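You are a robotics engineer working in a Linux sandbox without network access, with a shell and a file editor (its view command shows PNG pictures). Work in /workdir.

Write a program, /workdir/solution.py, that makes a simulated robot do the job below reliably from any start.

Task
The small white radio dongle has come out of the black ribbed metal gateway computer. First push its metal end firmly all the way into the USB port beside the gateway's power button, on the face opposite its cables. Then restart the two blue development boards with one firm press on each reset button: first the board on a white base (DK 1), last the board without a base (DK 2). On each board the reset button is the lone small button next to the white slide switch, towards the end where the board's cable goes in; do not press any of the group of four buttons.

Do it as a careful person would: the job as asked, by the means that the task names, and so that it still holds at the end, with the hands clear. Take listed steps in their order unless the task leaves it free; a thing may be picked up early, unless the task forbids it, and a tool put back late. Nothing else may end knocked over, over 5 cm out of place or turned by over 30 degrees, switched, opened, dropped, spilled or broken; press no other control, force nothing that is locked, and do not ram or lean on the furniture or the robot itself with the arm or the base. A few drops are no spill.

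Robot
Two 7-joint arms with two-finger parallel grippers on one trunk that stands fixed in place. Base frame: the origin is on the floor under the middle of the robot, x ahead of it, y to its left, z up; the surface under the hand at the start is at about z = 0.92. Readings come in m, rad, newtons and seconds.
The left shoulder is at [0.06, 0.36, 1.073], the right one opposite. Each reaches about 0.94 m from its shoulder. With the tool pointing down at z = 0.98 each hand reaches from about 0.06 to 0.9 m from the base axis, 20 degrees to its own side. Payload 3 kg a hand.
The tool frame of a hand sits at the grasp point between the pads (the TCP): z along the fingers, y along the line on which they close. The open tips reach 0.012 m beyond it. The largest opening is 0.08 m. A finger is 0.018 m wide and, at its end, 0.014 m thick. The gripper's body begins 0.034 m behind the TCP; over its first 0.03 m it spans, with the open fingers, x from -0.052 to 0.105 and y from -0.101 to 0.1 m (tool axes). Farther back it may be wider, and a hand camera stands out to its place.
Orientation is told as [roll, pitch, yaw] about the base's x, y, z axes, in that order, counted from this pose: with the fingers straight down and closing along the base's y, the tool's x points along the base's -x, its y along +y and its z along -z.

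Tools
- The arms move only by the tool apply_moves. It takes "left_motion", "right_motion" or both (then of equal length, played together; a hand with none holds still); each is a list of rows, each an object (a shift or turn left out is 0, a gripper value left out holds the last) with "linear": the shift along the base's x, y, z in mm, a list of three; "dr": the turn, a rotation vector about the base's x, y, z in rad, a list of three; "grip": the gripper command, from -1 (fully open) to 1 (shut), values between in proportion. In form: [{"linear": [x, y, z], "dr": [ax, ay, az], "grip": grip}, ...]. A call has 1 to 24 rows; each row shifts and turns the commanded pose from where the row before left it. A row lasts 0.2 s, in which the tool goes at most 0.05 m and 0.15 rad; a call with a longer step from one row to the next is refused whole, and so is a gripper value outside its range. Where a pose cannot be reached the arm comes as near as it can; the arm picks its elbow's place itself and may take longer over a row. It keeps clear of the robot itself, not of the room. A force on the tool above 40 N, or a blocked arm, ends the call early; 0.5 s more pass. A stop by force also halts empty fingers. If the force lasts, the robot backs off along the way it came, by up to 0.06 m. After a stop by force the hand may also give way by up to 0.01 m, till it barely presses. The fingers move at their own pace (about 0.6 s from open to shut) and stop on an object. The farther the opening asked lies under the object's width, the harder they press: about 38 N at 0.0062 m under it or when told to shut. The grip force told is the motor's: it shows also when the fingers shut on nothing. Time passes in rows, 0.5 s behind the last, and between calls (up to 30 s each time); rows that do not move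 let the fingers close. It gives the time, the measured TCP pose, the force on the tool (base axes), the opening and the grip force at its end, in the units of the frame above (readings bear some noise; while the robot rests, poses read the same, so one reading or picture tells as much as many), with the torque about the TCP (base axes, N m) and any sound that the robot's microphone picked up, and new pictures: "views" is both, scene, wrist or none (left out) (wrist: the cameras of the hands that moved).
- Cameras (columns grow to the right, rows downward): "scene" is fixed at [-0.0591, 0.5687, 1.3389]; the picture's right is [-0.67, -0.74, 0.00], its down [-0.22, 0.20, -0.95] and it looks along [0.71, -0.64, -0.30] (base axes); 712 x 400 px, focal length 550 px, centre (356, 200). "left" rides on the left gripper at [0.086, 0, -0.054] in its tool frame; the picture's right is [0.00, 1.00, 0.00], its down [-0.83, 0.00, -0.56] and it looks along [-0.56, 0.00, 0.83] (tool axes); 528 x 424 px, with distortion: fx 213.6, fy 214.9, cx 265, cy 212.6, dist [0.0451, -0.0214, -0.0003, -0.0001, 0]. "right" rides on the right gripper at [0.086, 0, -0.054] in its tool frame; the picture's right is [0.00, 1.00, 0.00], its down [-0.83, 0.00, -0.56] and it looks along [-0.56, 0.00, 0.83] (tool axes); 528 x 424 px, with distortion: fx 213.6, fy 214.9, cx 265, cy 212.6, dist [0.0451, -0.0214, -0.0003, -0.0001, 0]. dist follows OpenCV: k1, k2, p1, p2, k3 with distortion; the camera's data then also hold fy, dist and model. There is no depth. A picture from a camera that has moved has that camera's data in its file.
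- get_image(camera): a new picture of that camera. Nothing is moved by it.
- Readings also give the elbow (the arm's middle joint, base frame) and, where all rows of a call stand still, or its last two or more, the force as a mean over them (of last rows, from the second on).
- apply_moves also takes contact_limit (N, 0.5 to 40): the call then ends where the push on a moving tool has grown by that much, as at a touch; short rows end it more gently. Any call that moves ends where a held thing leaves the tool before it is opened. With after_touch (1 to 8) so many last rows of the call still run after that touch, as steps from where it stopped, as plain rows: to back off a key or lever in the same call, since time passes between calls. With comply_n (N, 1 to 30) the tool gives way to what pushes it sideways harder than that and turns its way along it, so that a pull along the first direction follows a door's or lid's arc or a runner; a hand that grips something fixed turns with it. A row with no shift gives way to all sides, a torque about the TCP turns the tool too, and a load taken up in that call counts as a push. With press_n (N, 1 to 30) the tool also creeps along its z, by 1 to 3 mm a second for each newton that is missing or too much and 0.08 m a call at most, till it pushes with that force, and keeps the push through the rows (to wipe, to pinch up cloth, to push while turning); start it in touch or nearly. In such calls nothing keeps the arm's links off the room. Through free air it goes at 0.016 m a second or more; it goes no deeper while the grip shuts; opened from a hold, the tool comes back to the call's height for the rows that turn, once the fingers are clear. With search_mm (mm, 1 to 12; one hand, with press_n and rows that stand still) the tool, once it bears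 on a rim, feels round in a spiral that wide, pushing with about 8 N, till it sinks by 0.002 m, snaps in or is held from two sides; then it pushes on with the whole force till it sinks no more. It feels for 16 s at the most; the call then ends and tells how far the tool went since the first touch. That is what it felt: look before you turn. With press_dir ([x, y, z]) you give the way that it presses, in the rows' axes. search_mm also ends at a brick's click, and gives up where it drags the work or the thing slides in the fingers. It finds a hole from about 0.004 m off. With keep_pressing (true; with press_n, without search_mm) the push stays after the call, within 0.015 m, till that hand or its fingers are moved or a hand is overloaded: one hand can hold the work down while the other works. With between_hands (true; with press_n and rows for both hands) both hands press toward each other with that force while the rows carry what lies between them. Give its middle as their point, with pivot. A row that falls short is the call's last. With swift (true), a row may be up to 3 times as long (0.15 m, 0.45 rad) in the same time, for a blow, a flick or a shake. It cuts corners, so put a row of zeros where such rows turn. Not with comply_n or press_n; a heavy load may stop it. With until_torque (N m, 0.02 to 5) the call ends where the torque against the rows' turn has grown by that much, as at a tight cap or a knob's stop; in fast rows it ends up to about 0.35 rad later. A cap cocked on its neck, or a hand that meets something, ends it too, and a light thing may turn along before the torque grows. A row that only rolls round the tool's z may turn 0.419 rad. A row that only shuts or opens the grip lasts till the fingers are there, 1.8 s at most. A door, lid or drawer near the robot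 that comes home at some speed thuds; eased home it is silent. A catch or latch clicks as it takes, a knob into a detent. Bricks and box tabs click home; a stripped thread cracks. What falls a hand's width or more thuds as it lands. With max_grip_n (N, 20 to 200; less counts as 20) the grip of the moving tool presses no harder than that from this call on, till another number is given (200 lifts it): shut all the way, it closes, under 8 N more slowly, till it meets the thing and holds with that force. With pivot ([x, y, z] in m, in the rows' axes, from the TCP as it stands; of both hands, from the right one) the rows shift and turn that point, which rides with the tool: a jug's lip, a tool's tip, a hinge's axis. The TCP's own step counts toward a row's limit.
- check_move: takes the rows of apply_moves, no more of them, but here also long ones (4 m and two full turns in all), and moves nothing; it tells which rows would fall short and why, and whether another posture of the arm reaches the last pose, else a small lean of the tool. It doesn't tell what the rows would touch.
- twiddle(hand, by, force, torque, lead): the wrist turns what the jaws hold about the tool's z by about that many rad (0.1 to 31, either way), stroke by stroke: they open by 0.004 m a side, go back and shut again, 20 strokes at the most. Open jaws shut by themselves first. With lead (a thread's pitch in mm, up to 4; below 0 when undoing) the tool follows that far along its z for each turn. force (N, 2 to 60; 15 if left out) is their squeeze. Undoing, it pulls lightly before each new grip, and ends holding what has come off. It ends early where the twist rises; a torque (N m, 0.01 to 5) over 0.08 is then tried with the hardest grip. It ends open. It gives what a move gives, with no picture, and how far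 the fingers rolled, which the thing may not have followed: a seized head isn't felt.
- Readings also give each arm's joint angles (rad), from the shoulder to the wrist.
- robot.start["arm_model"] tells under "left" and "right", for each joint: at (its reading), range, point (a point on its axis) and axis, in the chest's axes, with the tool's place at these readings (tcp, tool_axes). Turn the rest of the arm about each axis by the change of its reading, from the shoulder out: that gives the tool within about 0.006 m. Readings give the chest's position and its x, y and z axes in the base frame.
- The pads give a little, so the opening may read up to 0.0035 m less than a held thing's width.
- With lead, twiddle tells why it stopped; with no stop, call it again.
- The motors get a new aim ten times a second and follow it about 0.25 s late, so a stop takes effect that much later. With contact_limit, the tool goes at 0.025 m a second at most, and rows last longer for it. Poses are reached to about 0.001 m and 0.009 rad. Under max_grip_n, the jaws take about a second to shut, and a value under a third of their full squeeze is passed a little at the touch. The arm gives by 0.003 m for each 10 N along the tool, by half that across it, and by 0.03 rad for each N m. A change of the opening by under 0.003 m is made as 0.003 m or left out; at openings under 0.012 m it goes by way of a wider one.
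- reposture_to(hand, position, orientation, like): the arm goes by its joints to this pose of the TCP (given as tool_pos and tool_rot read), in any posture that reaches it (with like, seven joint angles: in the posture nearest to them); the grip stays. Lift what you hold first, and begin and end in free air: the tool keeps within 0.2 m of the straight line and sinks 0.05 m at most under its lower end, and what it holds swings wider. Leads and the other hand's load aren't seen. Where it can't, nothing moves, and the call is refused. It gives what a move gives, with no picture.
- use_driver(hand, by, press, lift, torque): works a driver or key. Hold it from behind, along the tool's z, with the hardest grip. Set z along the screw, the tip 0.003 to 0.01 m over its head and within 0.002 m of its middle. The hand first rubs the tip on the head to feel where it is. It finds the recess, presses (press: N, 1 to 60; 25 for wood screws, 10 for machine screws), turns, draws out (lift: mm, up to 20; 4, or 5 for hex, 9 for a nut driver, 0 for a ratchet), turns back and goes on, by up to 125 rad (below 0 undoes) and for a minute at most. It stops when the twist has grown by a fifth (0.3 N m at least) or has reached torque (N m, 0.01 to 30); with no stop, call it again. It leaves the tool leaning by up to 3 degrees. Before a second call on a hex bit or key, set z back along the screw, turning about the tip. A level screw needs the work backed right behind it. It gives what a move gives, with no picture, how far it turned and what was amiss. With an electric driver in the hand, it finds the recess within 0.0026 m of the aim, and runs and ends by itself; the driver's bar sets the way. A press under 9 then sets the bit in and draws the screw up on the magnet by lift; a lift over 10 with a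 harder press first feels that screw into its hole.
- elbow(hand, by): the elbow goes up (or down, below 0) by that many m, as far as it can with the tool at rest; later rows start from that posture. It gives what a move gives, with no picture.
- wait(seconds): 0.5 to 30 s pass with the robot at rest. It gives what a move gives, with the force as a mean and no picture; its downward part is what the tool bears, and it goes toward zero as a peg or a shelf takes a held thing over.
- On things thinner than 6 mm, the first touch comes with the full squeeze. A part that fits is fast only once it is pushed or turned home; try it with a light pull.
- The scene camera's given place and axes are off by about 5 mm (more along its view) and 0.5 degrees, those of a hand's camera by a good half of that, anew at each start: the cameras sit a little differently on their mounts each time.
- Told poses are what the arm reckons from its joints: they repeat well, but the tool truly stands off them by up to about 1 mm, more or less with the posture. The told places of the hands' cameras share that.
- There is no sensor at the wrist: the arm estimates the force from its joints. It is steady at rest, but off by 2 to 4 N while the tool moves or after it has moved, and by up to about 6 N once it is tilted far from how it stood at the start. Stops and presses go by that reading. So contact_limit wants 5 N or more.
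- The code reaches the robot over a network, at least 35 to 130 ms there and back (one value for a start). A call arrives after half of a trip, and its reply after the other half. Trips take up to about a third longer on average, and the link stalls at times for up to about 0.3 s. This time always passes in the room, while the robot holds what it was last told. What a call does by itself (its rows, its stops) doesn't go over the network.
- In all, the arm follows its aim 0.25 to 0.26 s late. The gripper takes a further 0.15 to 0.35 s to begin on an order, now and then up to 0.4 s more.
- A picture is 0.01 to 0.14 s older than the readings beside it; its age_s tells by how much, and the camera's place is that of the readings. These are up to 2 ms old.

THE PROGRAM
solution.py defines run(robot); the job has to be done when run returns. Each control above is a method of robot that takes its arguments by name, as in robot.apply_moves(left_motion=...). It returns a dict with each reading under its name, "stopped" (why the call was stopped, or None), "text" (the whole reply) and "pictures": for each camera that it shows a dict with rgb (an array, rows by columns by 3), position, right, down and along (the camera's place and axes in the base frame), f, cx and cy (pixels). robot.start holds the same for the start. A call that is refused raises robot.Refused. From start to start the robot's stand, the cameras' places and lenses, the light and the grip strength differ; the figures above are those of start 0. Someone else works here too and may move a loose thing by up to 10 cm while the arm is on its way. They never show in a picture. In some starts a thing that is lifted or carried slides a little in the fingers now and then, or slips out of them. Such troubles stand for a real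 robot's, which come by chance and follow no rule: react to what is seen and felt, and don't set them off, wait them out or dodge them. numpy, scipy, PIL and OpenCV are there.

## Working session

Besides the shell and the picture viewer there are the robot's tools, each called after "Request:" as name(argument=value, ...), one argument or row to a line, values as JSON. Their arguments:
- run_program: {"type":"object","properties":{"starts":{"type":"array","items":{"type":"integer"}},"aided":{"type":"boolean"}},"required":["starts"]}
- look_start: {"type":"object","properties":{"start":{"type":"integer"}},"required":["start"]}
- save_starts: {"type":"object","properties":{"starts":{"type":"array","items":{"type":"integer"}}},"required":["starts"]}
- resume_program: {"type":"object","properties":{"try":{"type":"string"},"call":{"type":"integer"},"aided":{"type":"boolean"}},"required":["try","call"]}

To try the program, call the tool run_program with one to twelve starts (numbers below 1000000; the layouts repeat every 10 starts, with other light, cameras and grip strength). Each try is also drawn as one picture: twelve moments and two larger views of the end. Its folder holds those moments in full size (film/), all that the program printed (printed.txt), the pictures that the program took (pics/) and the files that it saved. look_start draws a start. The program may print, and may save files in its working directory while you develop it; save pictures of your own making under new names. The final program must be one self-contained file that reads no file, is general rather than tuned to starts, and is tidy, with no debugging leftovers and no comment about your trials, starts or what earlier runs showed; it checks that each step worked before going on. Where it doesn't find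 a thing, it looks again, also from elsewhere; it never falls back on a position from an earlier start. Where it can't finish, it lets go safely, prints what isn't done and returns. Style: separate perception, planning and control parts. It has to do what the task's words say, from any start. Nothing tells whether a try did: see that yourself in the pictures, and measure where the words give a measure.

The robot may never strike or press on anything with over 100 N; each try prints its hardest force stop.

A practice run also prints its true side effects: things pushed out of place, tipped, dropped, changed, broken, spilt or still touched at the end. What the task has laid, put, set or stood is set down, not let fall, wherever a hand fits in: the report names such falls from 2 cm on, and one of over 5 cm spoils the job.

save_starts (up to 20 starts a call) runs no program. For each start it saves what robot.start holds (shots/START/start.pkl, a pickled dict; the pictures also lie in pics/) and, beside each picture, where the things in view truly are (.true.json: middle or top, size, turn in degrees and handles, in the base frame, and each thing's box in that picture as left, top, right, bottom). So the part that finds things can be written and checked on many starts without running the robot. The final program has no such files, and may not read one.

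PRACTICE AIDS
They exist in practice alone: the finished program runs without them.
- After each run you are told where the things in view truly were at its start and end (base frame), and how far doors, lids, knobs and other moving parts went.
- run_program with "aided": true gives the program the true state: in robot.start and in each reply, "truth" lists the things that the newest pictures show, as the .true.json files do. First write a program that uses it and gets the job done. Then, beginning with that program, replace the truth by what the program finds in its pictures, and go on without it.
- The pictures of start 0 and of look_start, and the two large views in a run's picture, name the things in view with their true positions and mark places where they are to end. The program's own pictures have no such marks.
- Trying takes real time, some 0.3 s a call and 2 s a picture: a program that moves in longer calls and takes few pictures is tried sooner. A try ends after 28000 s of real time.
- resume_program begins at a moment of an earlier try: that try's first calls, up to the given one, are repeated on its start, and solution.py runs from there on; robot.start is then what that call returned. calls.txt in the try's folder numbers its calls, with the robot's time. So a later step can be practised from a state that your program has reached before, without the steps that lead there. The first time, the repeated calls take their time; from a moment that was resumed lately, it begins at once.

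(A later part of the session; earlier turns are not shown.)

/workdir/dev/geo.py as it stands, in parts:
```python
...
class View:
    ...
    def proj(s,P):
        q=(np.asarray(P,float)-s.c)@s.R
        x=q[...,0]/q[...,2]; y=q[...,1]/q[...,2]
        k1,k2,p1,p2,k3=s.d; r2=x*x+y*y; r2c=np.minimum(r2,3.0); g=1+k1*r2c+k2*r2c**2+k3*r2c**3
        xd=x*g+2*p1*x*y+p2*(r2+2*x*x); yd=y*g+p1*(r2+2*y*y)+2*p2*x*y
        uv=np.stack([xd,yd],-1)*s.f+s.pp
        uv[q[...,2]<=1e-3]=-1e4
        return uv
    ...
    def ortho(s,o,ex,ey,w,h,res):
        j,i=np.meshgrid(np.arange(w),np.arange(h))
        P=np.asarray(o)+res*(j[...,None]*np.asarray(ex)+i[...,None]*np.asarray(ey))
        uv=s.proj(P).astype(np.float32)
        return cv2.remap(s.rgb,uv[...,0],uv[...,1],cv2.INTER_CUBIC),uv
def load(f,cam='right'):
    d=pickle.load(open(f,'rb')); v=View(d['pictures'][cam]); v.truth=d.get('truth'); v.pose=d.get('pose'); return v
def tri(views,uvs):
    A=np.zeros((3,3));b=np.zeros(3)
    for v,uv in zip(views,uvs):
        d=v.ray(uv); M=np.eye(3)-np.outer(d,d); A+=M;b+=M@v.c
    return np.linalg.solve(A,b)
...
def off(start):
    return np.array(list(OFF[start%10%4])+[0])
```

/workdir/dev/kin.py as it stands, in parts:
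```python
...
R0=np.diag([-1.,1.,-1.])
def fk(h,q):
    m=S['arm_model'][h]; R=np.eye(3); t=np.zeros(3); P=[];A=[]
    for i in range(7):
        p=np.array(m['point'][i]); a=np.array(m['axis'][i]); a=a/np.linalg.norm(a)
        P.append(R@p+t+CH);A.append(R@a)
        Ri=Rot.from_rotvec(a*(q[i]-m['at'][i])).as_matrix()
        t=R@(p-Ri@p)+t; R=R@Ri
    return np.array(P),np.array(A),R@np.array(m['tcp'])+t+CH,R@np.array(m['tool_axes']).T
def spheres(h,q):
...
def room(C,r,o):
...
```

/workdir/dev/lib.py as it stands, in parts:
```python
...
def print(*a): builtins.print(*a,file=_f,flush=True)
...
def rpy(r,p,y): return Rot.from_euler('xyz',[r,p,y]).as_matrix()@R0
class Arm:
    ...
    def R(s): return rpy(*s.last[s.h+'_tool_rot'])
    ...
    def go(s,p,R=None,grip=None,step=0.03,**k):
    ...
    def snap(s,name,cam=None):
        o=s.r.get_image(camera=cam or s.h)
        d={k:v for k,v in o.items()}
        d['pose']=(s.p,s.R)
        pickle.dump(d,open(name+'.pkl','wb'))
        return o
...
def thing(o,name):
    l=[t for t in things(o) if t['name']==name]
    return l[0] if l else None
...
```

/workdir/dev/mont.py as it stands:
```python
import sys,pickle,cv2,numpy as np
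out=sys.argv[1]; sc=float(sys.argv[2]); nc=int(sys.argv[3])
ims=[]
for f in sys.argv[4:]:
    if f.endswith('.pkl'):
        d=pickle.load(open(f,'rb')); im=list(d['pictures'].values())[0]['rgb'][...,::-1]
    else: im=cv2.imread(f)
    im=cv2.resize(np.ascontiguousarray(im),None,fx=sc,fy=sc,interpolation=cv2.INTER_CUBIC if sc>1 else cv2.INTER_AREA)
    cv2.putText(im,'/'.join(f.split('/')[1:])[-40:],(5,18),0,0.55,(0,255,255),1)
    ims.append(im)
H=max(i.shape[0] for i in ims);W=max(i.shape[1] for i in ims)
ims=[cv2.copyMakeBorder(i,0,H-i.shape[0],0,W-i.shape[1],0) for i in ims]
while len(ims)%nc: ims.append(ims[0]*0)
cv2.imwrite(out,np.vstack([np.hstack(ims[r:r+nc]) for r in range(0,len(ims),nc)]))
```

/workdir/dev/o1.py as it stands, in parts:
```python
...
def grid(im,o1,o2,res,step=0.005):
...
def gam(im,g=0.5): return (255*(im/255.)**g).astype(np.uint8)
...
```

Request:
run_program(
  starts=[0,1],
  aided=true,
)

```text
start 0: the program ran to its end; ended at 15 s after 101 calls; force stops 0; side effects: none; picture: runs/009_start0/film.png
truly, at the start (base frame, m): radio dongle middle [0.431, 0.05, 0.924], turned -90.0 degrees; gateway front port middle [0.712, 0.044, 0.944], turned -90.0 degrees; antenna middle [0.593, 0.27, 1.052], turned -90.0 degrees; antenna middle [0.593, 0.321, 1.052], turned -90.0 degrees; antenna middle [0.592, 0.218, 1.053], turned -90.0 degrees; antenna middle [0.643, 0.269, 1.052], turned -90.0 degrees; antenna middle [0.644, 0.321, 1.053], turned -90.0 degrees; pack 02 battery plug middle [0.572, 0.428, 1.032], turned -179.0 degrees; antenna middle [0.592, 0.167, 1.052], turned -90.0 degrees; antenna middle [0.643, 0.218, 1.052], turned -90.0 degrees; battery lead middle [0.564, 0.418, 0.997]; antenna middle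 [0.642, 0.166, 1.053], turned -90.0 degrees; laptop lid middle [0.736, -0.425, 1.07], turned to 113.5 degrees (shut 0.0, open 135.0); laptop escape key middle [0.636, -0.255, 0.948], slid to -0.0 (shut 0.0, open 0.002); sensor node middle [0.573, 0.27, 0.94], turned -90.0 degrees; sensor node middle [0.574, 0.321, 0.94], turned -90.0 degrees
truly, at the end (base frame, m): radio dongle middle [0.431, 0.05, 0.924], turned -90.0 degrees; gateway front port middle [0.712, 0.044, 0.944], turned -90.0 degrees; development board middle [0.568, -0.03, 0.926], turned -91.0 degrees; ribbon cable middle [0.566, -0.078, 0.922]; ribbon cable connector middle [0.518, -0.084, 0.923], turned -35.0 degrees; development board middle [0.572, 0.052, 0.929], turned -91.0 degrees; ribbon cable connector middle [0.614, -0.082, 0.923], turned -65.0 degrees; board plug middle [0.648, -0.028, 0.925], turned 89.0 degrees; antenna middle [0.592, 0.167, 1.052], turned -90.0 degrees; antenna middle [0.642, 0.166, 1.053], turned -90.0 degrees; board plug middle [0.654, 0.054, 0.932], turned 89.0 degrees; antenna middle [0.643, 0.218, 1.052], turned -90.0 degrees; antistatic bag middle [0.607, -0.172, 0.929], turned -90.0 degrees; antenna middle [0.643, 0.269, 1.052], turned -90.0 degrees; antenna middle [0.592, 0.218, 1.053], turned -90.0 degrees; sensor node middle [0.572, 0.167, 0.94], turned -90.0 degrees
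truly, parts that move: laptop lid turns from 0 (shut) to 135 (open) degrees: 113.5 at the start, 113.5 to 113.5 on the way, 113.5 at the end; laptop escape key slides from 0 (shut) to 2 (open) mm: -0 at the start, -0 to -0 on the way, -0 at the end

start 1: the program ran to its end; ended at 22 s after 101 calls; force stops 0; side effects: none; picture: runs/009_start1/film.png
truly, at the start (base frame, m): radio dongle middle [0.331, -0.05, 0.924], turned -90.0 degrees; gateway front port middle [0.612, -0.056, 0.944], turned -90.0 degrees; antenna middle [0.543, 0.169, 1.052], turned -90.0 degrees; antenna middle [0.543, 0.118, 1.052], turned -90.0 degrees; antenna middle [0.544, 0.221, 1.053], turned -90.0 degrees; antenna middle [0.542, 0.066, 1.053], turned -90.0 degrees; antenna middle [0.493, 0.17, 1.052], turned -90.0 degrees; antenna middle [0.492, 0.118, 1.053], turned -90.0 degrees; antenna middle [0.493, 0.221, 1.052], turned -90.0 degrees; antenna middle [0.492, 0.067, 1.052], turned -90.0 degrees; battery lead middle [0.573, 0.113, 0.964]; laptop escape key middle [0.536, -0.355, 0.948], slid to -0.0 (shut 0.0, open 0.002); battery lead middle [0.579, 0.16, 0.958]; laptop lid middle [0.636, -0.525, 1.07], turned to 113.5 degrees (shut 0.0, open 135.0); battery pack middle [0.634, 0.149, 0.949], turned -90.0 degrees; pack 08 battery plug middle [0.569, 0.155, 0.954], turned 172.0 degrees
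truly, at the end (base frame, m): radio dongle middle [0.331, -0.05, 0.924], turned -90.0 degrees; gateway front port middle [0.612, -0.056, 0.944], turned -90.0 degrees; development board middle [0.468, -0.13, 0.926], turned -91.0 degrees; ribbon cable middle [0.466, -0.178, 0.922]; ribbon cable connector middle [0.418, -0.184, 0.923], turned -35.0 degrees; development board middle [0.472, -0.048, 0.929], turned -91.0 degrees; ribbon cable connector middle [0.514, -0.182, 0.923], turned -65.0 degrees; board plug middle [0.548, -0.128, 0.925], turned 89.0 degrees; antenna middle [0.492, 0.067, 1.052], turned -90.0 degrees; board plug middle [0.554, -0.046, 0.932], turned 89.0 degrees; antenna middle [0.542, 0.066, 1.053], turned -90.0 degrees; antistatic bag middle [0.507, -0.272, 0.929], turned -90.0 degrees; antenna middle [0.543, 0.118, 1.052], turned -90.0 degrees; antenna middle [0.492, 0.118, 1.053], turned -90.0 degrees; sensor node middle [0.472, 0.067, 0.94], turned -90.0 degrees; board cable middle [0.676, -0.019, 0.954]
truly, parts that move: laptop escape key slides from 0 (shut) to 2 (open) mm: -0 at the start, -0 to -0 on the way, -0 at the end; laptop lid turns from 0 (shut) to 135 (open) degrees: 113.5 at the start, 113.5 to 113.5 on the way, 113.5 at the end; left board fourth button slides from 0 (shut) to 1 (open) mm: -0 at the start, -0 to -0 on the way, -0 at the end; left board switch slides from 0 (shut) to 5 (open) mm: 5 at the start, 5 to 5 on the way, 5 at the end; left board third button slides from 0 (shut) to 1 (open) mm: -0 at the start, -0 to -0 on the way, -0 at the end; gateway power button slides from 0 (shut) to 2 (open) mm: -0 at the start, -0 to -0 on the way, -0 at the end
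```

```bash
cd /workdir; for s in 0 1; do grep -v CHK runs/009_start$s/log.txt | cut -c1-200 | grep -E '^t |joint|elbow'; grep CHK runs/009_start$s/log.txt | cut -d'|' -f2 | sed 's/[0-9.]\+/N/g' | sort | uniq -c; done; grep CHK runs/009_start0/log.txt | head -3
```

```text
t 2.6 p [0.5497, -0.0295, 1.1005] rot [-0.004, -0.002, 0.0] F [0.7, -0.6, 1.3] T [0.03, 0.16, 0.06] w 0.0799 0.1 stop 
t 5.6 p [0.5015, 0.295, 1.2494] rot [0.0, -0.002, -1.401] F [0.5, -0.4, 1.0] T [-0.13, 0.13, -0.06] w 0.0 29.8 stop 
t 8.8 p [0.7343, 0.1313, 1.2232] rot [0.001, -0.004, -2.656] F [1.2, 0.0, 0.0] T [-0.07, 0.15, 0.09] w 0.0 29.2 stop 
left_joint angles: [0.321, 0.829, 0.019, 0.403, -0.012, 1.909, -2.327]
left_elbow: [0.3339, 0.2671, 1.2251]
right_joint angles: [0.326, 0.112, 0.279, 1.855, -0.035, 1.178, 0.616]
right_elbow: [0.161, -0.302, 1.3781]
left joints allow a turn about the tool's z of: [1.222, -4.363]
     10  every row is in reach
      4  left hand would fall short: row N (row N: the arm would meet the other arm; short by N m and N rad; another posture of the arm reaches the last pose)
      2  left hand would fall short: row N (row N: the arm would meet the other arm; short by N m and N rad; another posture of the arm reaches the last pose) right hand would fall short: row N (row N: the arm would meet the other arm; short by N m and N rad; another posture of the arm reaches 
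      3  left hand would fall short: row N (row N: the arm would meet the other arm; short by N m and N rad; another posture of the arm reaches the last pose) right hand would fall short: row N (row N: the arm would meet the other arm; short by N m and N rad; another posture of the arm reaches t
      2  left hand would fall short: row N (row N: the arm would meet the other arm; short by N m and N rad; another posture of the arm reaches the last pose) right hand would fall short: row N (row N: the arm would meet the other arm; short by N m and N rad; another posture of the arm reaches th
      1  left hand would fall short: row N (row N: the arm would meet the other arm; short by N m and N rad; another posture of the arm reaches the last pose) right hand would fall short: row N (row N: the arm would meet the other arm; short by N m and N rad; another posture of the arm reaches the
      8  left hand would fall short: row N, N (row N: the arm is stretched; short by N m and N rad; no clear posture reaches the last pose from here; it does with the tool turned by [-N, -N, N] rad about the base axes) right hand would fall short: row N (row N: the arm would meet the othe
     66  right hand would fall short: row N (row N: the arm would meet the other arm; short by N m and N rad; another posture of the arm reaches the last pose)
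t 2.2 p [0.4497, -0.1305, 1.1003] rot [-0.002, -0.002, 0.0] F [1.5, -1.4, 0.3] T [0.21, 0.01, 0.01] w 0.08 0.1 stop 
t 5.3 p [0.6312, 0.1479, 1.249] rot [0.0, -0.002, -1.402] F [-2.6, 0.2, 1.1] T [-0.09, -0.15, 0.04] w 0.0 29.2 stop 
t 8.8 p [0.6782, 0.0005, 1.2178] rot [0.002, 0.0, -2.894] F [0.4, -1.6, 0.4] T [0.05, -0.06, -0.07] w 0.0 29.7 stop 
left_joint angles: [0.408, 0.806, 0.367, 0.49, -0.272, 1.868, -2.307]
left_elbow: [0.3059, 0.2211, 1.2359]
right_joint angles: [0.239, -0.321, 0.271, 2.327, 0.093, 1.127, 0.456]
right_elbow: [0.0309, -0.3439, 1.398]
left joints allow a turn about the tool's z of: [0.0, 0.0]
     21  every row is in reach
      4  left hand would fall short: row N, N (row N: the arm is stretched; short by N m and N rad; no clear posture reaches the last pose from here; it does with the tool turned by [-N, -N, N] rad about the base axes) right hand would fall short: row N (row N: the arm would meet the other
      8  left hand would fall short: row N, N (row N: the arm is stretched; short by N m and N rad; no clear posture reaches the last pose from here; it does with the tool turned by [N, -N, -N] rad about the base axes) right hand would fall short: row N (row N: the arm would meet the othe
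     63  right hand would fall short: row N (row N: the arm would meet the other arm; short by N m and N rad; another posture of the arm reaches the last pose)
CHK 0 0.8 0.044 0 0 | left hand would fall short: row 1 (row 1: the arm would meet the other arm; short by 0.05 m and 0.017 rad; another posture of the arm reaches the last pose)
CHK 0 0.8 0.044 0 -0.2 | right hand would fall short: row 2 (row 2: the arm would meet the other arm; short by 0.219 m and 0.0 rad; another posture of the arm reaches the last pose)
CHK 0 0.8 0.044 0 -0.4 | right hand would fall short: row 2 (row 2: the arm would meet the other arm; short by 0.114 m and 0.0 rad; another posture of the arm reaches the last pose)
```

```bash
cd /workdir; python3 - <<'E'
import re
for s in (0,1):
    L=[l for l in open(f'runs/009_start{s}/log.txt') if l.startswith('CHK')]
    print('start',s,' cols: (ry,rx) = (0,0),(0,-.2),(0,-.4),(.2,0),(.2,-.2),(.2,-.4)')
    for i in range(0,len(L),6):
        out=[]
        for l in L[i:i+6]:
            t=l.split('|')[1]
            if 'every' in t: out.append('   OK    '); continue
            a=re.search(r'left hand.*?short by ([\d.]+)',t); b=re.search(r'right hand.*?short by ([\d.]+)',t)
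            out.append('%-9s'%((('L%d'%(1000*float(a.group(1)))) if a else '')+(('R%d'%(1000*float(b.group(1)))) if b else '')))
        print(' '.join(L[i].split()[1:4]).ljust(16),' '.join(out))
E
python3 dev/mont.py v1.png 1 2 runs/009_start0/l0.pkl runs/009_start0/s0.pkl runs/009_start1/l0.pkl runs/009_start1/s0.pkl
```

```text
start 0  cols: (ry,rx) = (0,0),(0,-.2),(0,-.4),(.2,0),(.2,-.2),(.2,-.4)
0 0.8 0.044      L50       R219      R114      R215      R119      R67      
0 0.8 0.07       L35R175   R185      R63       R200      R89       R27      
0 0.82 0.044     L40R175   R193      R99       L63       R100      R49      
0 0.82 0.07      R219      R114      R55       L25       R71       R12      
-0.1 0.8 0.044   L50       R219      R110      R214      R111      R52      
-0.1 0.8 0.07    L35R175   R178      R59       R133      R77       R12      
-0.1 0.82 0.044  L40R175   R143      R88       L63       R90       R30      
-0.1 0.82 0.07   R219      R108      R49       L25       R58          OK    
-0.2 0.8 0.044   L50       R219      R100      R214      R100      R30      
-0.2 0.8 0.07    L35R175   R122      R53       R126      R62          OK    
-0.2 0.82 0.044  L40R174   R137      R75       L63       R78          OK    
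-0.2 0.82 0.07   R219      R99       R33       L25       R38          OK    
-0.3 0.8 0.044   L50       R219      R88       R214      R85          OK    
-0.3 0.8 0.07    L35R173   R114      R36       R117      R37          OK    
-0.3 0.82 0.044  L40R175   R129      R59       L63       R59          OK    
-0.3 0.82 0.07   R219      R86          OK     L25          OK        OK    
start 1  cols: (ry,rx) = (0,0),(0,-.2),(0,-.4),(.2,0),(.2,-.2),(.2,-.4)
0 0.8 0.044      R155      R122      R86       L13       R74       R40      
0 0.8 0.07       R132      R96       R53       R89       R51       R12      
0 0.82 0.044     R134      R100      R70       L105      R55       R21      
0 0.82 0.07      R112      R77       R38       L37       R32          OK    
-0.1 0.8 0.044   R145      R115      R78       L13       R58       R19      
-0.1 0.8 0.07    R125      R86       R42       R75       R32          OK    
-0.1 0.82 0.044  R126      R90       R59       L105      R37          OK    
-0.1 0.82 0.07   R103      R64       R23       L37       R8           OK    
-0.2 0.8 0.044   R138      R106      R67       L13       R33          OK    
-0.2 0.8 0.07    R117      R74       R25       R56          OK        OK    
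-0.2 0.82 0.044  R118      R77       R41       L105      R10          OK    
-0.2 0.82 0.07   R90       R49          OK     L37          OK        OK    
-0.3 0.8 0.044   R130      R95       R49       L13          OK        OK    
-0.3 0.8 0.07    R104      R56          OK     R22          OK        OK    
-0.3 0.82 0.044  R106      R56       R7        L105         OK        OK    
-0.3 0.82 0.07   R71       R19          OK     L37          OK        OK    
```

View /workdir/v1.png

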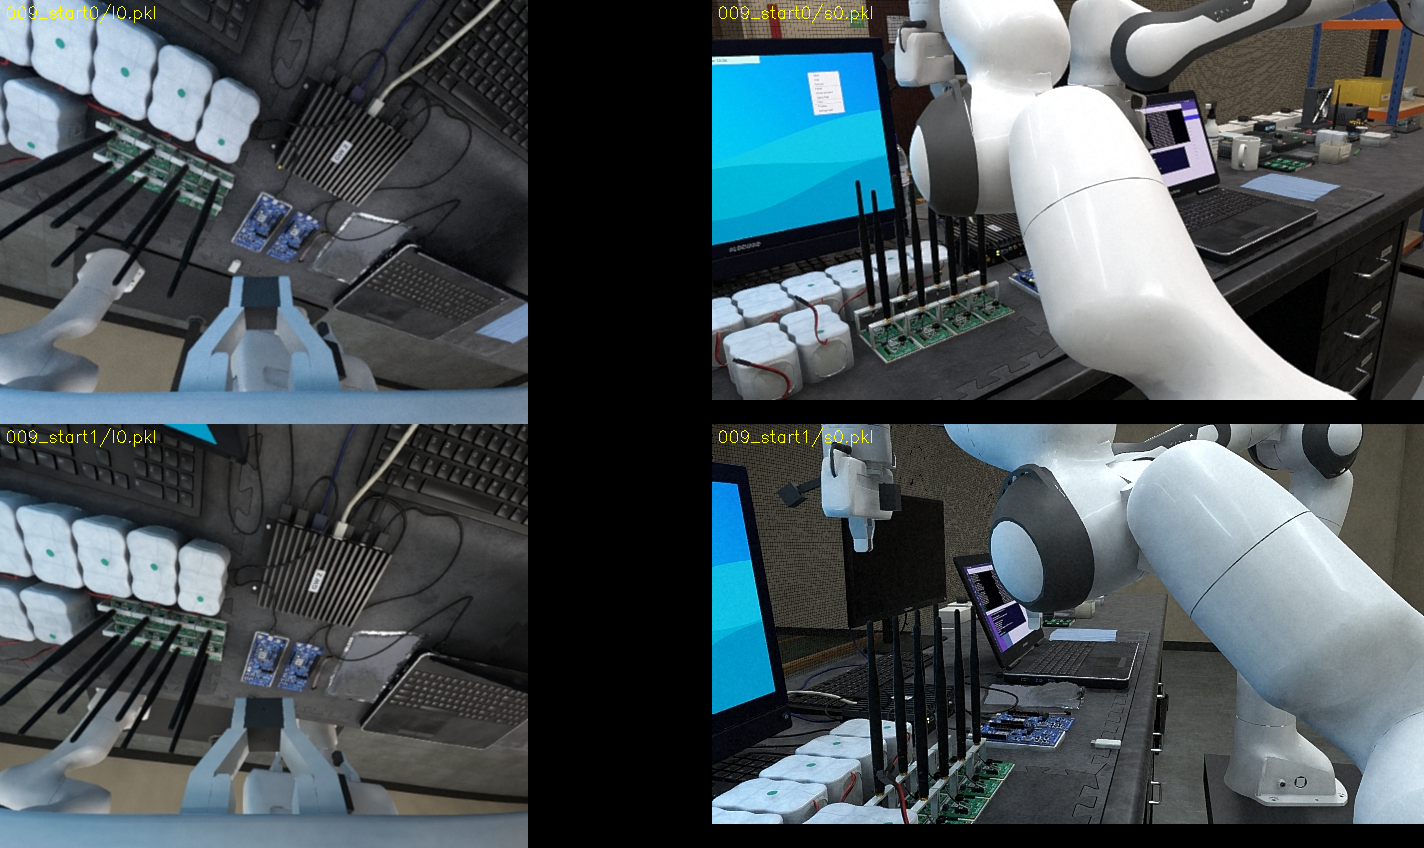

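```bash
cd /workdir; python3 - <<'E'
import sys; sys.path.insert(0,'dev')
from geo import *; import kin
S=kin.S
for h in ('left','right'):
    m=S['arm_model'][h]; print(h,m['range']); print(np.round(m['point'],3).tolist()); print(np.round(m['axis'],2).tolist())
ims=[]
for s in range(20):
    d=pickle.load(open(f'shots/{s}/start.pkl','rb')); v=View(d['pictures']['scene']); 
    n=0; im=np.ascontiguousarray(v.rgb[...,::-1])
    for h in ('left','right'):
        C,r=kin.spheres(h,d[h+'_joint angles']); uv=v.proj(C); z=(C-v.c)@v.R[:,2]
        for u,rr,zz in zip(uv,r,z):
            if zz>0.1 and 0<u[0]<712 and 0<u[1]<400: n+=1; cv2.circle(im,(int(u[0]),int(u[1])),int(rr/zz*v.f[0]),(0,255,0),1)
    ims.append((n,s,im))
ims.sort(key=lambda t:-t[0]); print([(a,b) for a,b,_ in ims])
cv2.imwrite('v1.png',np.vstack([np.hstack([ims[0][2],ims[1][2]]),np.hstack([ims[2][2],ims[3][2]])]))
E
```

```text
left [[-2.86234, 2.86234], [-1.72788, 1.72788], [-2.86234, 2.86234], [0.10472, 3.03687], [-2.86234, 2.86234], [-0.57596, 3.12414], [-3.64774, 2.07694]]
[[0.06, 0.36, 0.0], [0.06, 0.36, 0.0], [-0.052, 0.365, 0.296], [0.025, 0.355, 0.325], [0.414, 0.306, 0.321], [0.414, 0.306, 0.321], [0.502, 0.295, 0.214]]
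[[0.0, 0.0, -1.0], [0.05, 1.0, 0.0], [0.35, -0.02, -0.94], [0.12, 0.99, 0.03], [-0.97, 0.12, 0.22], [0.12, 0.99, -0.0], [-0.0, 0.0, 1.0]]
right [[-2.86234, 2.86234], [-1.72788, 1.72788], [-2.86234, 2.86234], [0.10472, 3.03687], [-2.86234, 2.86234], [-0.57596, 3.12414], [-3.64774, 2.07694]]
[[0.06, -0.36, 0.0], [0.06, -0.36, 0.0], [0.055, -0.36, 0.316], [0.136, -0.347, 0.317], [0.523, -0.285, 0.347], [0.523, -0.285, 0.347], [0.61, -0.271, 0.24]]
[[0.0, 0.0, 1.0], [-0.1, 0.99, 0.0], [-0.02, -0.0, 1.0], [-0.16, 0.99, -0.0], [0.98, 0.16, -0.13], [-0.16, 0.99, -0.0], [0.0, -0.0, -1.0]]
[(47, 18), (46, 8), (44, 1), (44, 3), (41, 9), (40, 11), (40, 16), (38, 0), (37, 17), (36, 4), (36, 6), (36, 10), (36, 12), (35, 2), (34, 13), (32, 5), (31, 7), (29, 19), (25, 14), (20, 15)]
```

View /workdir/v1.png

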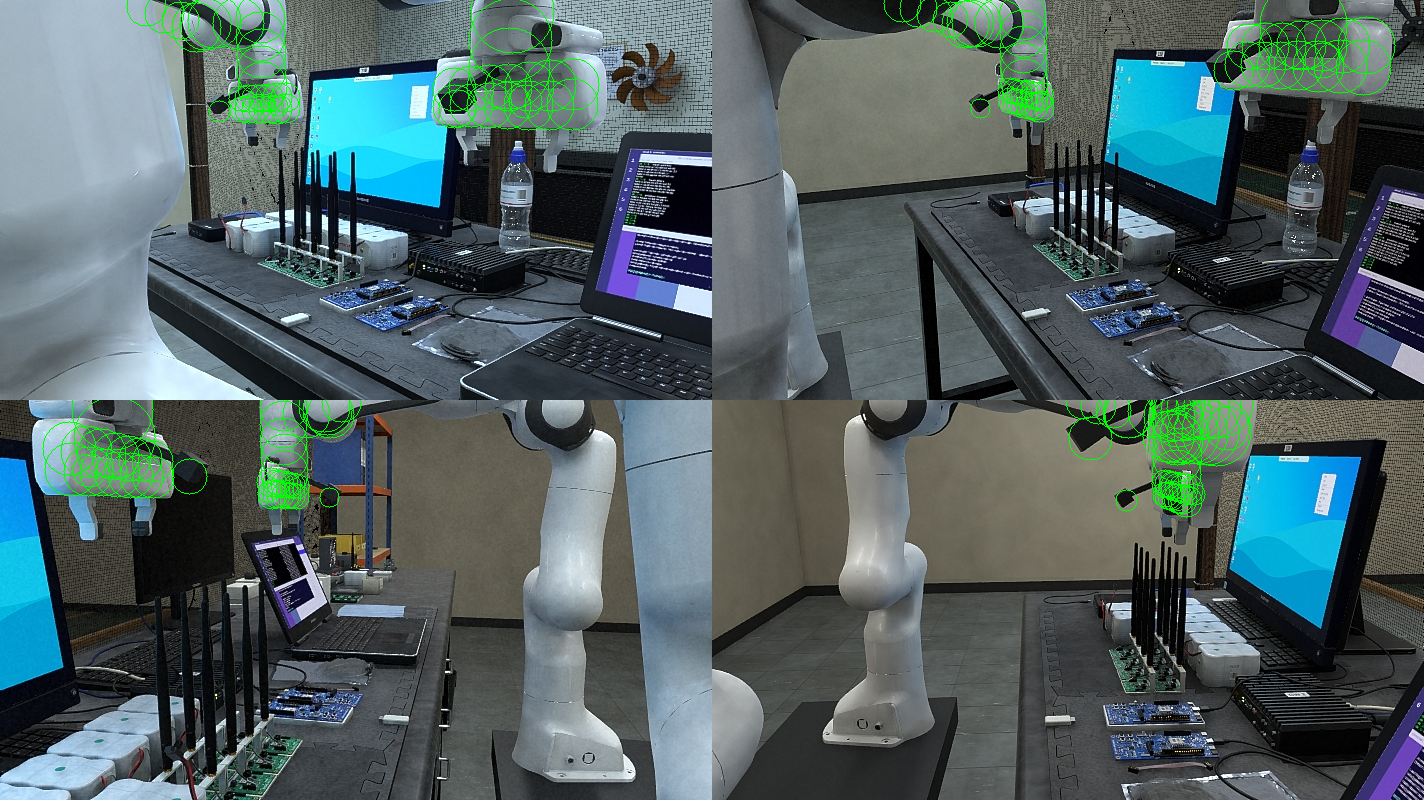

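```bash
cd /workdir; python3 - <<'E'
import sys; sys.path.insert(0,'dev')
from geo import *; import json
seen={}
for f in glob.glob('shots/*/pics/*.true.json')+glob.glob('shots/*/*.true.json'):
    s=int(f.split('/')[1]); d=json.load(open(f)); T=d['things'] if isinstance(d,dict) else d
    for t in T:
        if any(k in t['name'] for k in ('monitor','bottle','keyboard','gateway','cable','cord','plug')):
            c=np.round(np.array(t['centre'])-off(s),3); seen.setdefault((t['name'],tuple(np.round(c,2))),(c.tolist(),t.get('size'),t.get('yaw')))
for k,v in sorted(seen.items()):
    if v[0][0]>0.68 and -0.15<v[0][1]<0.5 and 'pack' not in k[0]: print(k[0],v)
E
cat > dev/kin2.py <<'E'
import sys; sys.path.insert(0,'dev')
from kin import *
def lean(rx,ry,yaw): return Rot.from_rotvec([rx,ry,0]).as_matrix()@Rot.from_euler('z',yaw).as_matrix()@R0
def ik(h,p,R,q3,q0):
    def f(q):
        _,_,pp,RR=fk(h,q); return np.r_[pp-p,0.3*Rot.from_matrix(RR@R.T).as_rotvec(),0.1*(q[2]-q3)]
    rg=np.array(S['arm_model'][h]['range']); rg[3,0]=0.42
    r=least_squares(f,q0,bounds=rg.T); return r.x,np.linalg.norm(r.fun[:6])
if __name__=='__main__':
  for name,o in (('far',np.array([0,0,0])),('near',np.array([-.1,-.1,0]))):
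    qr,_=ik('right',o+[0.695,0.044,0.953],lean(0,-0.4,0),0.3,[.3,.6,.2,1.3,0,1,.7]); Cr,rr=spheres('right',qr)
    print(name,'right room',round(room(Cr,rr,o)*1000))
    for lx,ly in ((0.80,0.07),(0.82,0.05),(0.82,0.07),(0.82,0.085)):
      for rx,ry in ((0,0),(-0.2,0),(-0.4,0),(-0.1,0.1),(-0.2,0.1),(-0.1,0.2),(-0.2,0.2),(-0.4,0.2)):
        R=lean(rx,ry,-2.95); p=o+[lx,ly,0.967]-0.012*R[:,2]; out=[]
        for q3 in (-0.6,-0.3,0,0.3,0.6):
            q,e=ik('left',p,R,q3,[.3,.9,.1,.9,0,1.4,-2.4]); C,r=spheres('left',q)
            out.append('  --   ' if e>1e-3 else '%3d/%3d'%(1000*room(C,r,o),1000*(np.linalg.norm(C[:,None]-Cr[None],axis=2)-r[:,None]-rr[None]).min()))
        print(lx,ly,rx,ry,'\t',' '.join(out),'q4 %.2f'%q[3])
E
python3 dev/kin2.py
```

```text
gateway front port ([0.712, 0.044, 0.944], [0.014, 0.006, 0.002], -90.0)
far right room 10
0.8 0.07 0 0 	  18/ 27  20/ 28  22/ 28  22/ 28  17/ 28 q4 0.64
0.8 0.07 -0.2 0 	   1/ 34   5/ 34  11/ 34  11/ 34   7/ 34 q4 0.93
0.8 0.07 -0.4 0 	 -18/ 42  -7/ 42 -15/ 42 -15/ 42 -11/ 42 q4 1.08
0.8 0.07 -0.1 0.1 	   --      --      --      --      --    q4 0.46
0.8 0.07 -0.2 0.1 	   --      --      --      --      --    q4 0.46
0.8 0.07 -0.1 0.2 	   --      --      --      --      --    q4 0.46
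0.8 0.07 -0.2 0.2 	   --      --      --      --      --    q4 0.46
0.8 0.07 -0.4 0.2 	   --      --      --      --      --    q4 0.47
0.82 0.05 0 0 	   --      --      --      --      --    q4 0.46
0.82 0.05 -0.2 0 	   --      --      --      --      --    q4 0.46
0.82 0.05 -0.4 0 	 -25/ 49 -14/ 49 -18/ 49 -24/ 49 -15/ 49 q4 0.78
0.82 0.05 -0.1 0.1 	   --      --      --      --      --    q4 0.46
0.82 0.05 -0.2 0.1 	   --      --      --      --      --    q4 0.46
0.82 0.05 -0.1 0.2 	   --      --      --      --      --    q4 0.46
0.82 0.05 -0.2 0.2 	   --      --      --      --      --    q4 0.46
0.82 0.05 -0.4 0.2 	   --      --      --      --      --    q4 0.47
0.82 0.07 0 0 	   --      --      --      --      --    q4 0.46
0.82 0.07 -0.2 0 	  -8/ 49  -1/ 52  -1/ 52  -5/ 52  -7/ 52 q4 0.54
0.82 0.07 -0.4 0 	 -14/ 58 -14/ 58 -15/ 58 -13/ 58 -16/ 58 q4 0.87
0.82 0.07 -0.1 0.1 	   --      --      --      --      --    q4 0.46
0.82 0.07 -0.2 0.1 	   --      --      --      --      --    q4 0.46
0.82 0.07 -0.1 0.2 	   --      --      --      --      --    q4 0.46
0.82 0.07 -0.2 0.2 	   --      --      --      --      --    q4 0.46
0.82 0.07 -0.4 0.2 	   --      --      --      --      --    q4 0.47
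0.82 0.085 0 0 	   --      --      --      --      --    q4 0.46
0.82 0.085 -0.2 0 	  -2/ 53   6/ 58   2/ 58   1/ 58   3/ 58 q4 0.70
0.82 0.085 -0.4 0 	 -15/ 66 -19/ 66 -15/ 66  -9/ 66 -18/ 66 q4 0.92
0.82 0.085 -0.1 0.1 	   --      --      --      --      --    q4 0.46
0.82 0.085 -0.2 0.1 	   --      --      --      --      --    q4 0.46
0.82 0.085 -0.1 0.2 	   --      --      --      --      --    q4 0.46
0.82 0.085 -0.2 0.2 	   --      --      --      --      --    q4 0.46
0.82 0.085 -0.4 0.2 	   --      --      --      --      --    q4 0.47
near right room 10
0.8 0.07 0 0 	  37/ 28  45/ 28  54/ 28  55/ 28  48/ 28 q4 1.19
0.8 0.07 -0.2 0 	  16/ 34  26/ 34  30/ 34  35/ 34  40/ 34 q4 1.36
0.8 0.07 -0.4 0 	  -2/ 42  -3/ 42   1/ 42  10/ 42  14/ 42 q4 1.49
0.8 0.07 -0.1 0.1 	  32/ 39  42/ 39  46/ 39  51/ 39  44/ 39 q4 1.13
0.8 0.07 -0.2 0.1 	  24/ 42  31/ 42  35/ 42  42/ 42  42/ 42 q4 1.23
0.8 0.07 -0.1 0.2 	  31/ 47  37/ 47  40/ 47  42/ 47  32/ 47 q4 0.94
0.8 0.07 -0.2 0.2 	  28/ 50  31/ 50  36/ 50  38/ 50  36/ 50 q4 1.06
0.8 0.07 -0.4 0.2 	   4/ 56  10/ 56  18/ 56  17/ 56  24/ 56 q4 1.25
0.82 0.05 0 0 	  34/ 41  39/ 45  40/ 45  35/ 45  31/ 45 q4 0.94
0.82 0.05 -0.2 0 	  16/ 46  28/ 46  33/ 46  39/ 46  36/ 46 q4 1.17
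0.82 0.05 -0.4 0 	  -3/ 49   3/ 49   6/ 49  15/ 49  18/ 49 q4 1.33
0.82 0.05 -0.1 0.1 	  22/ 46  32/ 54  31/ 54  30/ 54  24/ 54 q4 0.85
0.82 0.05 -0.2 0.1 	  18/ 55  27/ 55  30/ 55  36/ 55  28/ 55 q4 0.99
0.82 0.05 -0.1 0.2 	   --      --      --      --      --    q4 0.46
0.82 0.05 -0.2 0.2 	   6/ 55  10/ 63  16/ 63  20/ 63   7/ 63 q4 0.70
0.82 0.05 -0.4 0.2 	  -1/ 66   4/ 66  13/ 66  10/ 66  17/ 66 q4 1.02
0.82 0.07 0 0 	  36/ 47  45/ 47  48/ 47  45/ 47  38/ 47 q4 1.05
0.82 0.07 -0.2 0 	  19/ 52  28/ 52  33/ 52  42/ 52  43/ 52 q4 1.24
0.82 0.07 -0.4 0 	  -2/ 58   0/ 58  10/ 58  13/ 58  22/ 58 q4 1.39
0.82 0.07 -0.1 0.1 	  30/ 57  38/ 57  41/ 57  42/ 57  32/ 57 q4 0.97
0.82 0.07 -0.2 0.1 	  25/ 60  30/ 60  36/ 60  40/ 60  36/ 60 q4 1.08
0.82 0.07 -0.1 0.2 	  10/ 57  14/ 65  18/ 65  19/ 65   8/ 65 q4 0.63
0.82 0.07 -0.2 0.2 	  16/ 65  23/ 68  30/ 68  28/ 68  19/ 68 q4 0.86
0.82 0.07 -0.4 0.2 	   3/ 73  13/ 73  14/ 73  18/ 73  26/ 73 q4 1.10
0.82 0.085 0 0 	  39/ 52  50/ 52  53/ 52  52/ 52  42/ 52 q4 1.11
0.82 0.085 -0.2 0 	  23/ 58  28/ 58  36/ 58  43/ 58  46/ 58 q4 1.29
0.82 0.085 -0.4 0 	  -5/ 66   1/ 66  11/ 66  12/ 66  24/ 66 q4 1.42
0.82 0.085 -0.1 0.1 	  35/ 62  41/ 62  46/ 62  46/ 62  38/ 62 q4 1.04
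0.82 0.085 -0.2 0.1 	  25/ 66  31/ 66  40/ 66  41/ 66  43/ 66 q4 1.14
0.82 0.085 -0.1 0.2 	  22/ 64  27/ 70  32/ 70  30/ 70  18/ 70 q4 0.78
0.82 0.085 -0.2 0.2 	  20/ 73  28/ 73  33/ 73  33/ 73  28/ 73 q4 0.94
0.82 0.085 -0.4 0.2 	   6/ 80  15/ 80  16/ 80  22/ 80  29/ 80 q4 1.15
```

```bash
cd /workdir; python3 - <<'E'
import sys; sys.path.insert(0,'dev')
from geo import *
def V(s):
    v=View(pickle.load(open(f'shots/{s}/start.pkl','rb'))['pictures']['scene']); v.c=v.c-off(s); return v
a,b,c=V(18),V(8),V(3)
print('mon RB',tri([a,b,c],[(447,236),(510,232),(638,240)]),'RT',tri([a,b,c],[(465,50),(528,52),(673,40)]))
print('mon LT',tri([a,b,c],[(310,72),(402,50),(476,62)]))
print('bottle',tri([a,b],[(519,145),(598,143)]))
v=load('runs/009_start1/l0.pkl','left'); v.c=v.c-off(1)
im,_=v.ortho([0.98,0.25,0.967],[0,-1,0],[-1,0,0],900,800,0.0004)
import o1
im=o1.grid(o1.gam(im,0.7),(0.25,-1),(0.98,-1),0.0004,0.01)
cv2.imwrite('v1.png',im[...,::-1])
E
cat > /tmp/k.py <<'E'
import sys; sys.path.insert(0,'dev')
from kin2 import *
for name,o in (('far',np.array([0,0,0])),):
    qr,_=ik('right',o+[0.695,0.044,0.953],lean(0,-0.3,0),0.3,[.3,.6,.2,1.3,0,1,.7]); Cr,rr=spheres('right',qr)
    for lx,ly in ((0.80,0.11),(0.80,0.135),(0.82,0.11),(0.82,0.135),(0.83,0.135)):
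      for rx,ry,yaw in ((0,0,-2.95),(-0.1,0,-2.95),(0.1,0,-2.95),(0,0,-0.6),(0,0,-1.0)):
        R=lean(rx,ry,yaw); p=o+[lx,ly,0.967]-0.012*R[:,2]; out=[]
        for q3 in (-0.6,-0.3,0,0.3,0.6):
            q,e=ik('left',p,R,q3,[.3,.9,.1,.9,0,1.4,yaw+0.4]); C,r=spheres('left',q)
            out.append('  --   ' if e>1e-3 else '%3d/%3d'%(1000*room(C,r,o),1000*(np.linalg.norm(C[:,None]-Cr[None],axis=2)-r[:,None]-rr[None]).min()))
        print(lx,ly,rx,ry,yaw,'\t',' '.join(out),'q4 %.2f'%q[3])
E
python3 /tmp/k.py
```

```text
mon RB [0.964106   0.22146949 0.94716268] RT [0.9145909  0.14488995 1.32376312]
mon LT [0.68919858 0.31719279 1.29860591]
bottle [0.97684331 0.04486003 1.15350879]
0.8 0.11 0 0 -2.95 	  21/ 25  27/ 31  33/ 38  33/ 43  29/ 43 q4 0.89
0.8 0.11 -0.1 0 -2.95 	  12/ 36  21/ 42  21/ 48  22/ 48  26/ 48 q4 0.98
0.8 0.11 0.1 0 -2.95 	  28/ 15  31/ 20  35/ 26  38/ 32  27/ 38 q4 0.77
0.8 0.11 0 0 -0.6 	  21/  3  27/  3  33/  3  33/  3  29/  3 q4 0.89
0.8 0.11 0 0 -1.0 	  21/ -7  27/ -7  33/ -7  33/ -7  29/ -7 q4 0.89
0.8 0.135 0 0 -2.95 	  23/ 40  32/ 47  32/ 48  33/ 48  36/ 48 q4 0.98
0.8 0.135 -0.1 0 -2.95 	  18/ 49  19/ 49  23/ 49  27/ 49  25/ 49 q4 1.05
0.8 0.135 0.1 0 -2.95 	  29/ 28  36/ 34  39/ 41  40/ 47  37/ 47 q4 0.89
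0.8 0.135 0 0 -0.6 	  23/ 11  32/ 11  32/ 11  33/ 11  36/ 11 q4 0.98
0.8 0.135 0 0 -1.0 	  23/ 12  32/ 12  32/ 12  33/ 12  36/ 12 q4 0.98
0.82 0.11 0 0 -2.95 	   --      --      --      --      --    q4 0.46
0.82 0.11 -0.1 0 -2.95 	  10/ 53  15/ 57  14/ 62  14/ 63  14/ 63 q4 0.70
0.82 0.11 0.1 0 -2.95 	   --      --      --      --      --    q4 0.45
0.82 0.11 0 0 -0.6 	   --      --      --      --      --    q4 0.46
0.82 0.11 0 0 -1.0 	   --      --      --      --      --    q4 0.46
0.82 0.135 0 0 -2.95 	  20/ 56  25/ 60  25/ 66  25/ 66  16/ 66 q4 0.70
0.82 0.135 -0.1 0 -2.95 	  13/ 67  15/ 67  20/ 67  22/ 67  17/ 67 q4 0.82
0.82 0.135 0.1 0 -2.95 	   --     17/ 49  14/ 53   8/ 57   --    q4 0.45
0.82 0.135 0 0 -0.6 	  20/ 28  25/ 28  25/ 28  25/ 28  16/ 28 q4 0.70
0.82 0.135 0 0 -1.0 	  20/ 23  25/ 23  25/ 23  25/ 23  16/ 23 q4 0.70
0.83 0.135 0 0 -2.95 	   --      --      --      --      --    q4 0.46
0.83 0.135 -0.1 0 -2.95 	   5/ 75   8/ 77  12/ 77  15/ 77   4/ 77 q4 0.62
0.83 0.135 0.1 0 -2.95 	   --      --      --      --      --    q4 0.45
0.83 0.135 0 0 -0.6 	   --      --      --      --      --    q4 0.46
0.83 0.135 0 0 -1.0 	   --      --      --      --      --    q4 0.46
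```

View /workdir/v1.png

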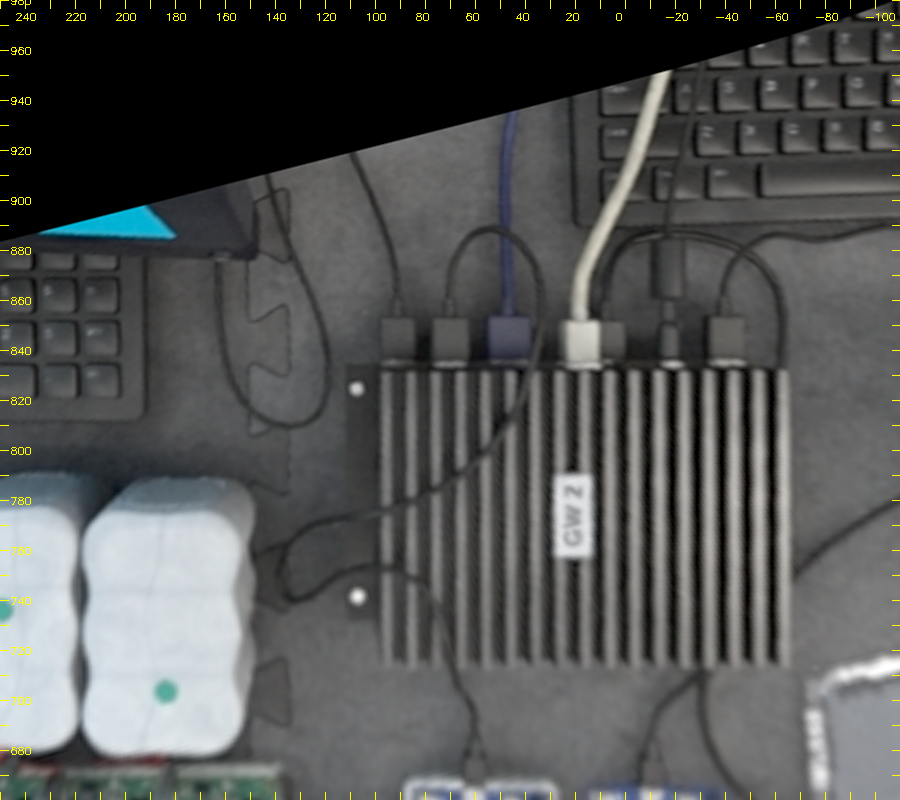

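```bash
cd /workdir; cat >> dev/lib.py <<'E'
def lean(rx,ry,yaw): return Rot.from_rotvec([rx,ry,0]).as_matrix()@rpy(0,0,yaw)
def row(a,p,R): return {'linear':list((np.array(p)-a.cp)*1000),'dr':list(Rot.from_matrix(R@a.cR.T).as_rotvec())}
def short(t):
    import re
    if 'every' in t: return '   OK    '
    a=re.search(r'left hand.*?: the arm (\w+).*?short by ([\d.]+)',t); b=re.search(r'right hand.*?: the arm (\w+).*?short by ([\d.]+)',t)
    return '%-9s'%((('%s%d'%('L' if a.group(1)=='would' else 'S',1000*float(a.group(2)))) if a else '')+(('R%d'%(1000*float(b.group(2)))) if b else '') or t[:60])
E
cat dev/lib.py > solution.py; cat >> solution.py <<'E'
def run(robot):
    a=Arm(robot,'right'); b=Arm(robot,'left')
    o=np.array(thing(robot.start,'radio dongle')['centre'])-[0.431,0.05,0.924]; o[2]=0
    a.go(o+[0.45,-0.1,1.15],rpy(0,0,0))
    a.go(o+[0.43,0.044,0.98],rpy(0,-0.3,0),grip=0.55)
    b.go([b.cp[0],b.cp[1],1.25],rpy(0,0,-1.6),grip=1)
    b.go(o+[0.70,0.12,1.22],rpy(0,0,-3.3))
    b.go(o+[0.75,0.09,1.10])
    b.go(o+[0.785,0.09,0.99])
    print(b.last['text'])
    b.snap('l0'); b.snap('s0','scene'); a.snap('r0')
    def scan():
      for lx,ly in ((0.78,0.09),(0.80,0.07),(0.80,0.09),(0.815,0.09),(0.80,0.11),(0.80,0.135)):
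        for rx in (0,-0.1):
            out=[]
            for rp in (-0.1,-0.25,-0.4,-0.5):
                R=lean(rx,0,-3.3); p=o+[lx,ly,0.967]-0.012*R[:,2]
                t=robot.check_move(left_motion=[row(b,p,R),{}],right_motion=[{},row(a,o+[0.695,0.044,0.953],lean(0,rp,0))])['text']
                out.append(short(t))
            print('CHK',lx,ly,rx,'\t',' '.join(out))
    scan()
    for h,by in (('right',-0.1),('right',-0.1),('left',0.05)):
        try: r=robot.elbow(hand=h,by=by); print('CHK elbow',h,by,r['left_elbow'],r['right_elbow'],r['left_joint angles'],r['right_joint angles'])
        except robot.Refused as e: print('CHK ref',e)
        scan()
E
```

```text
(no output)
```

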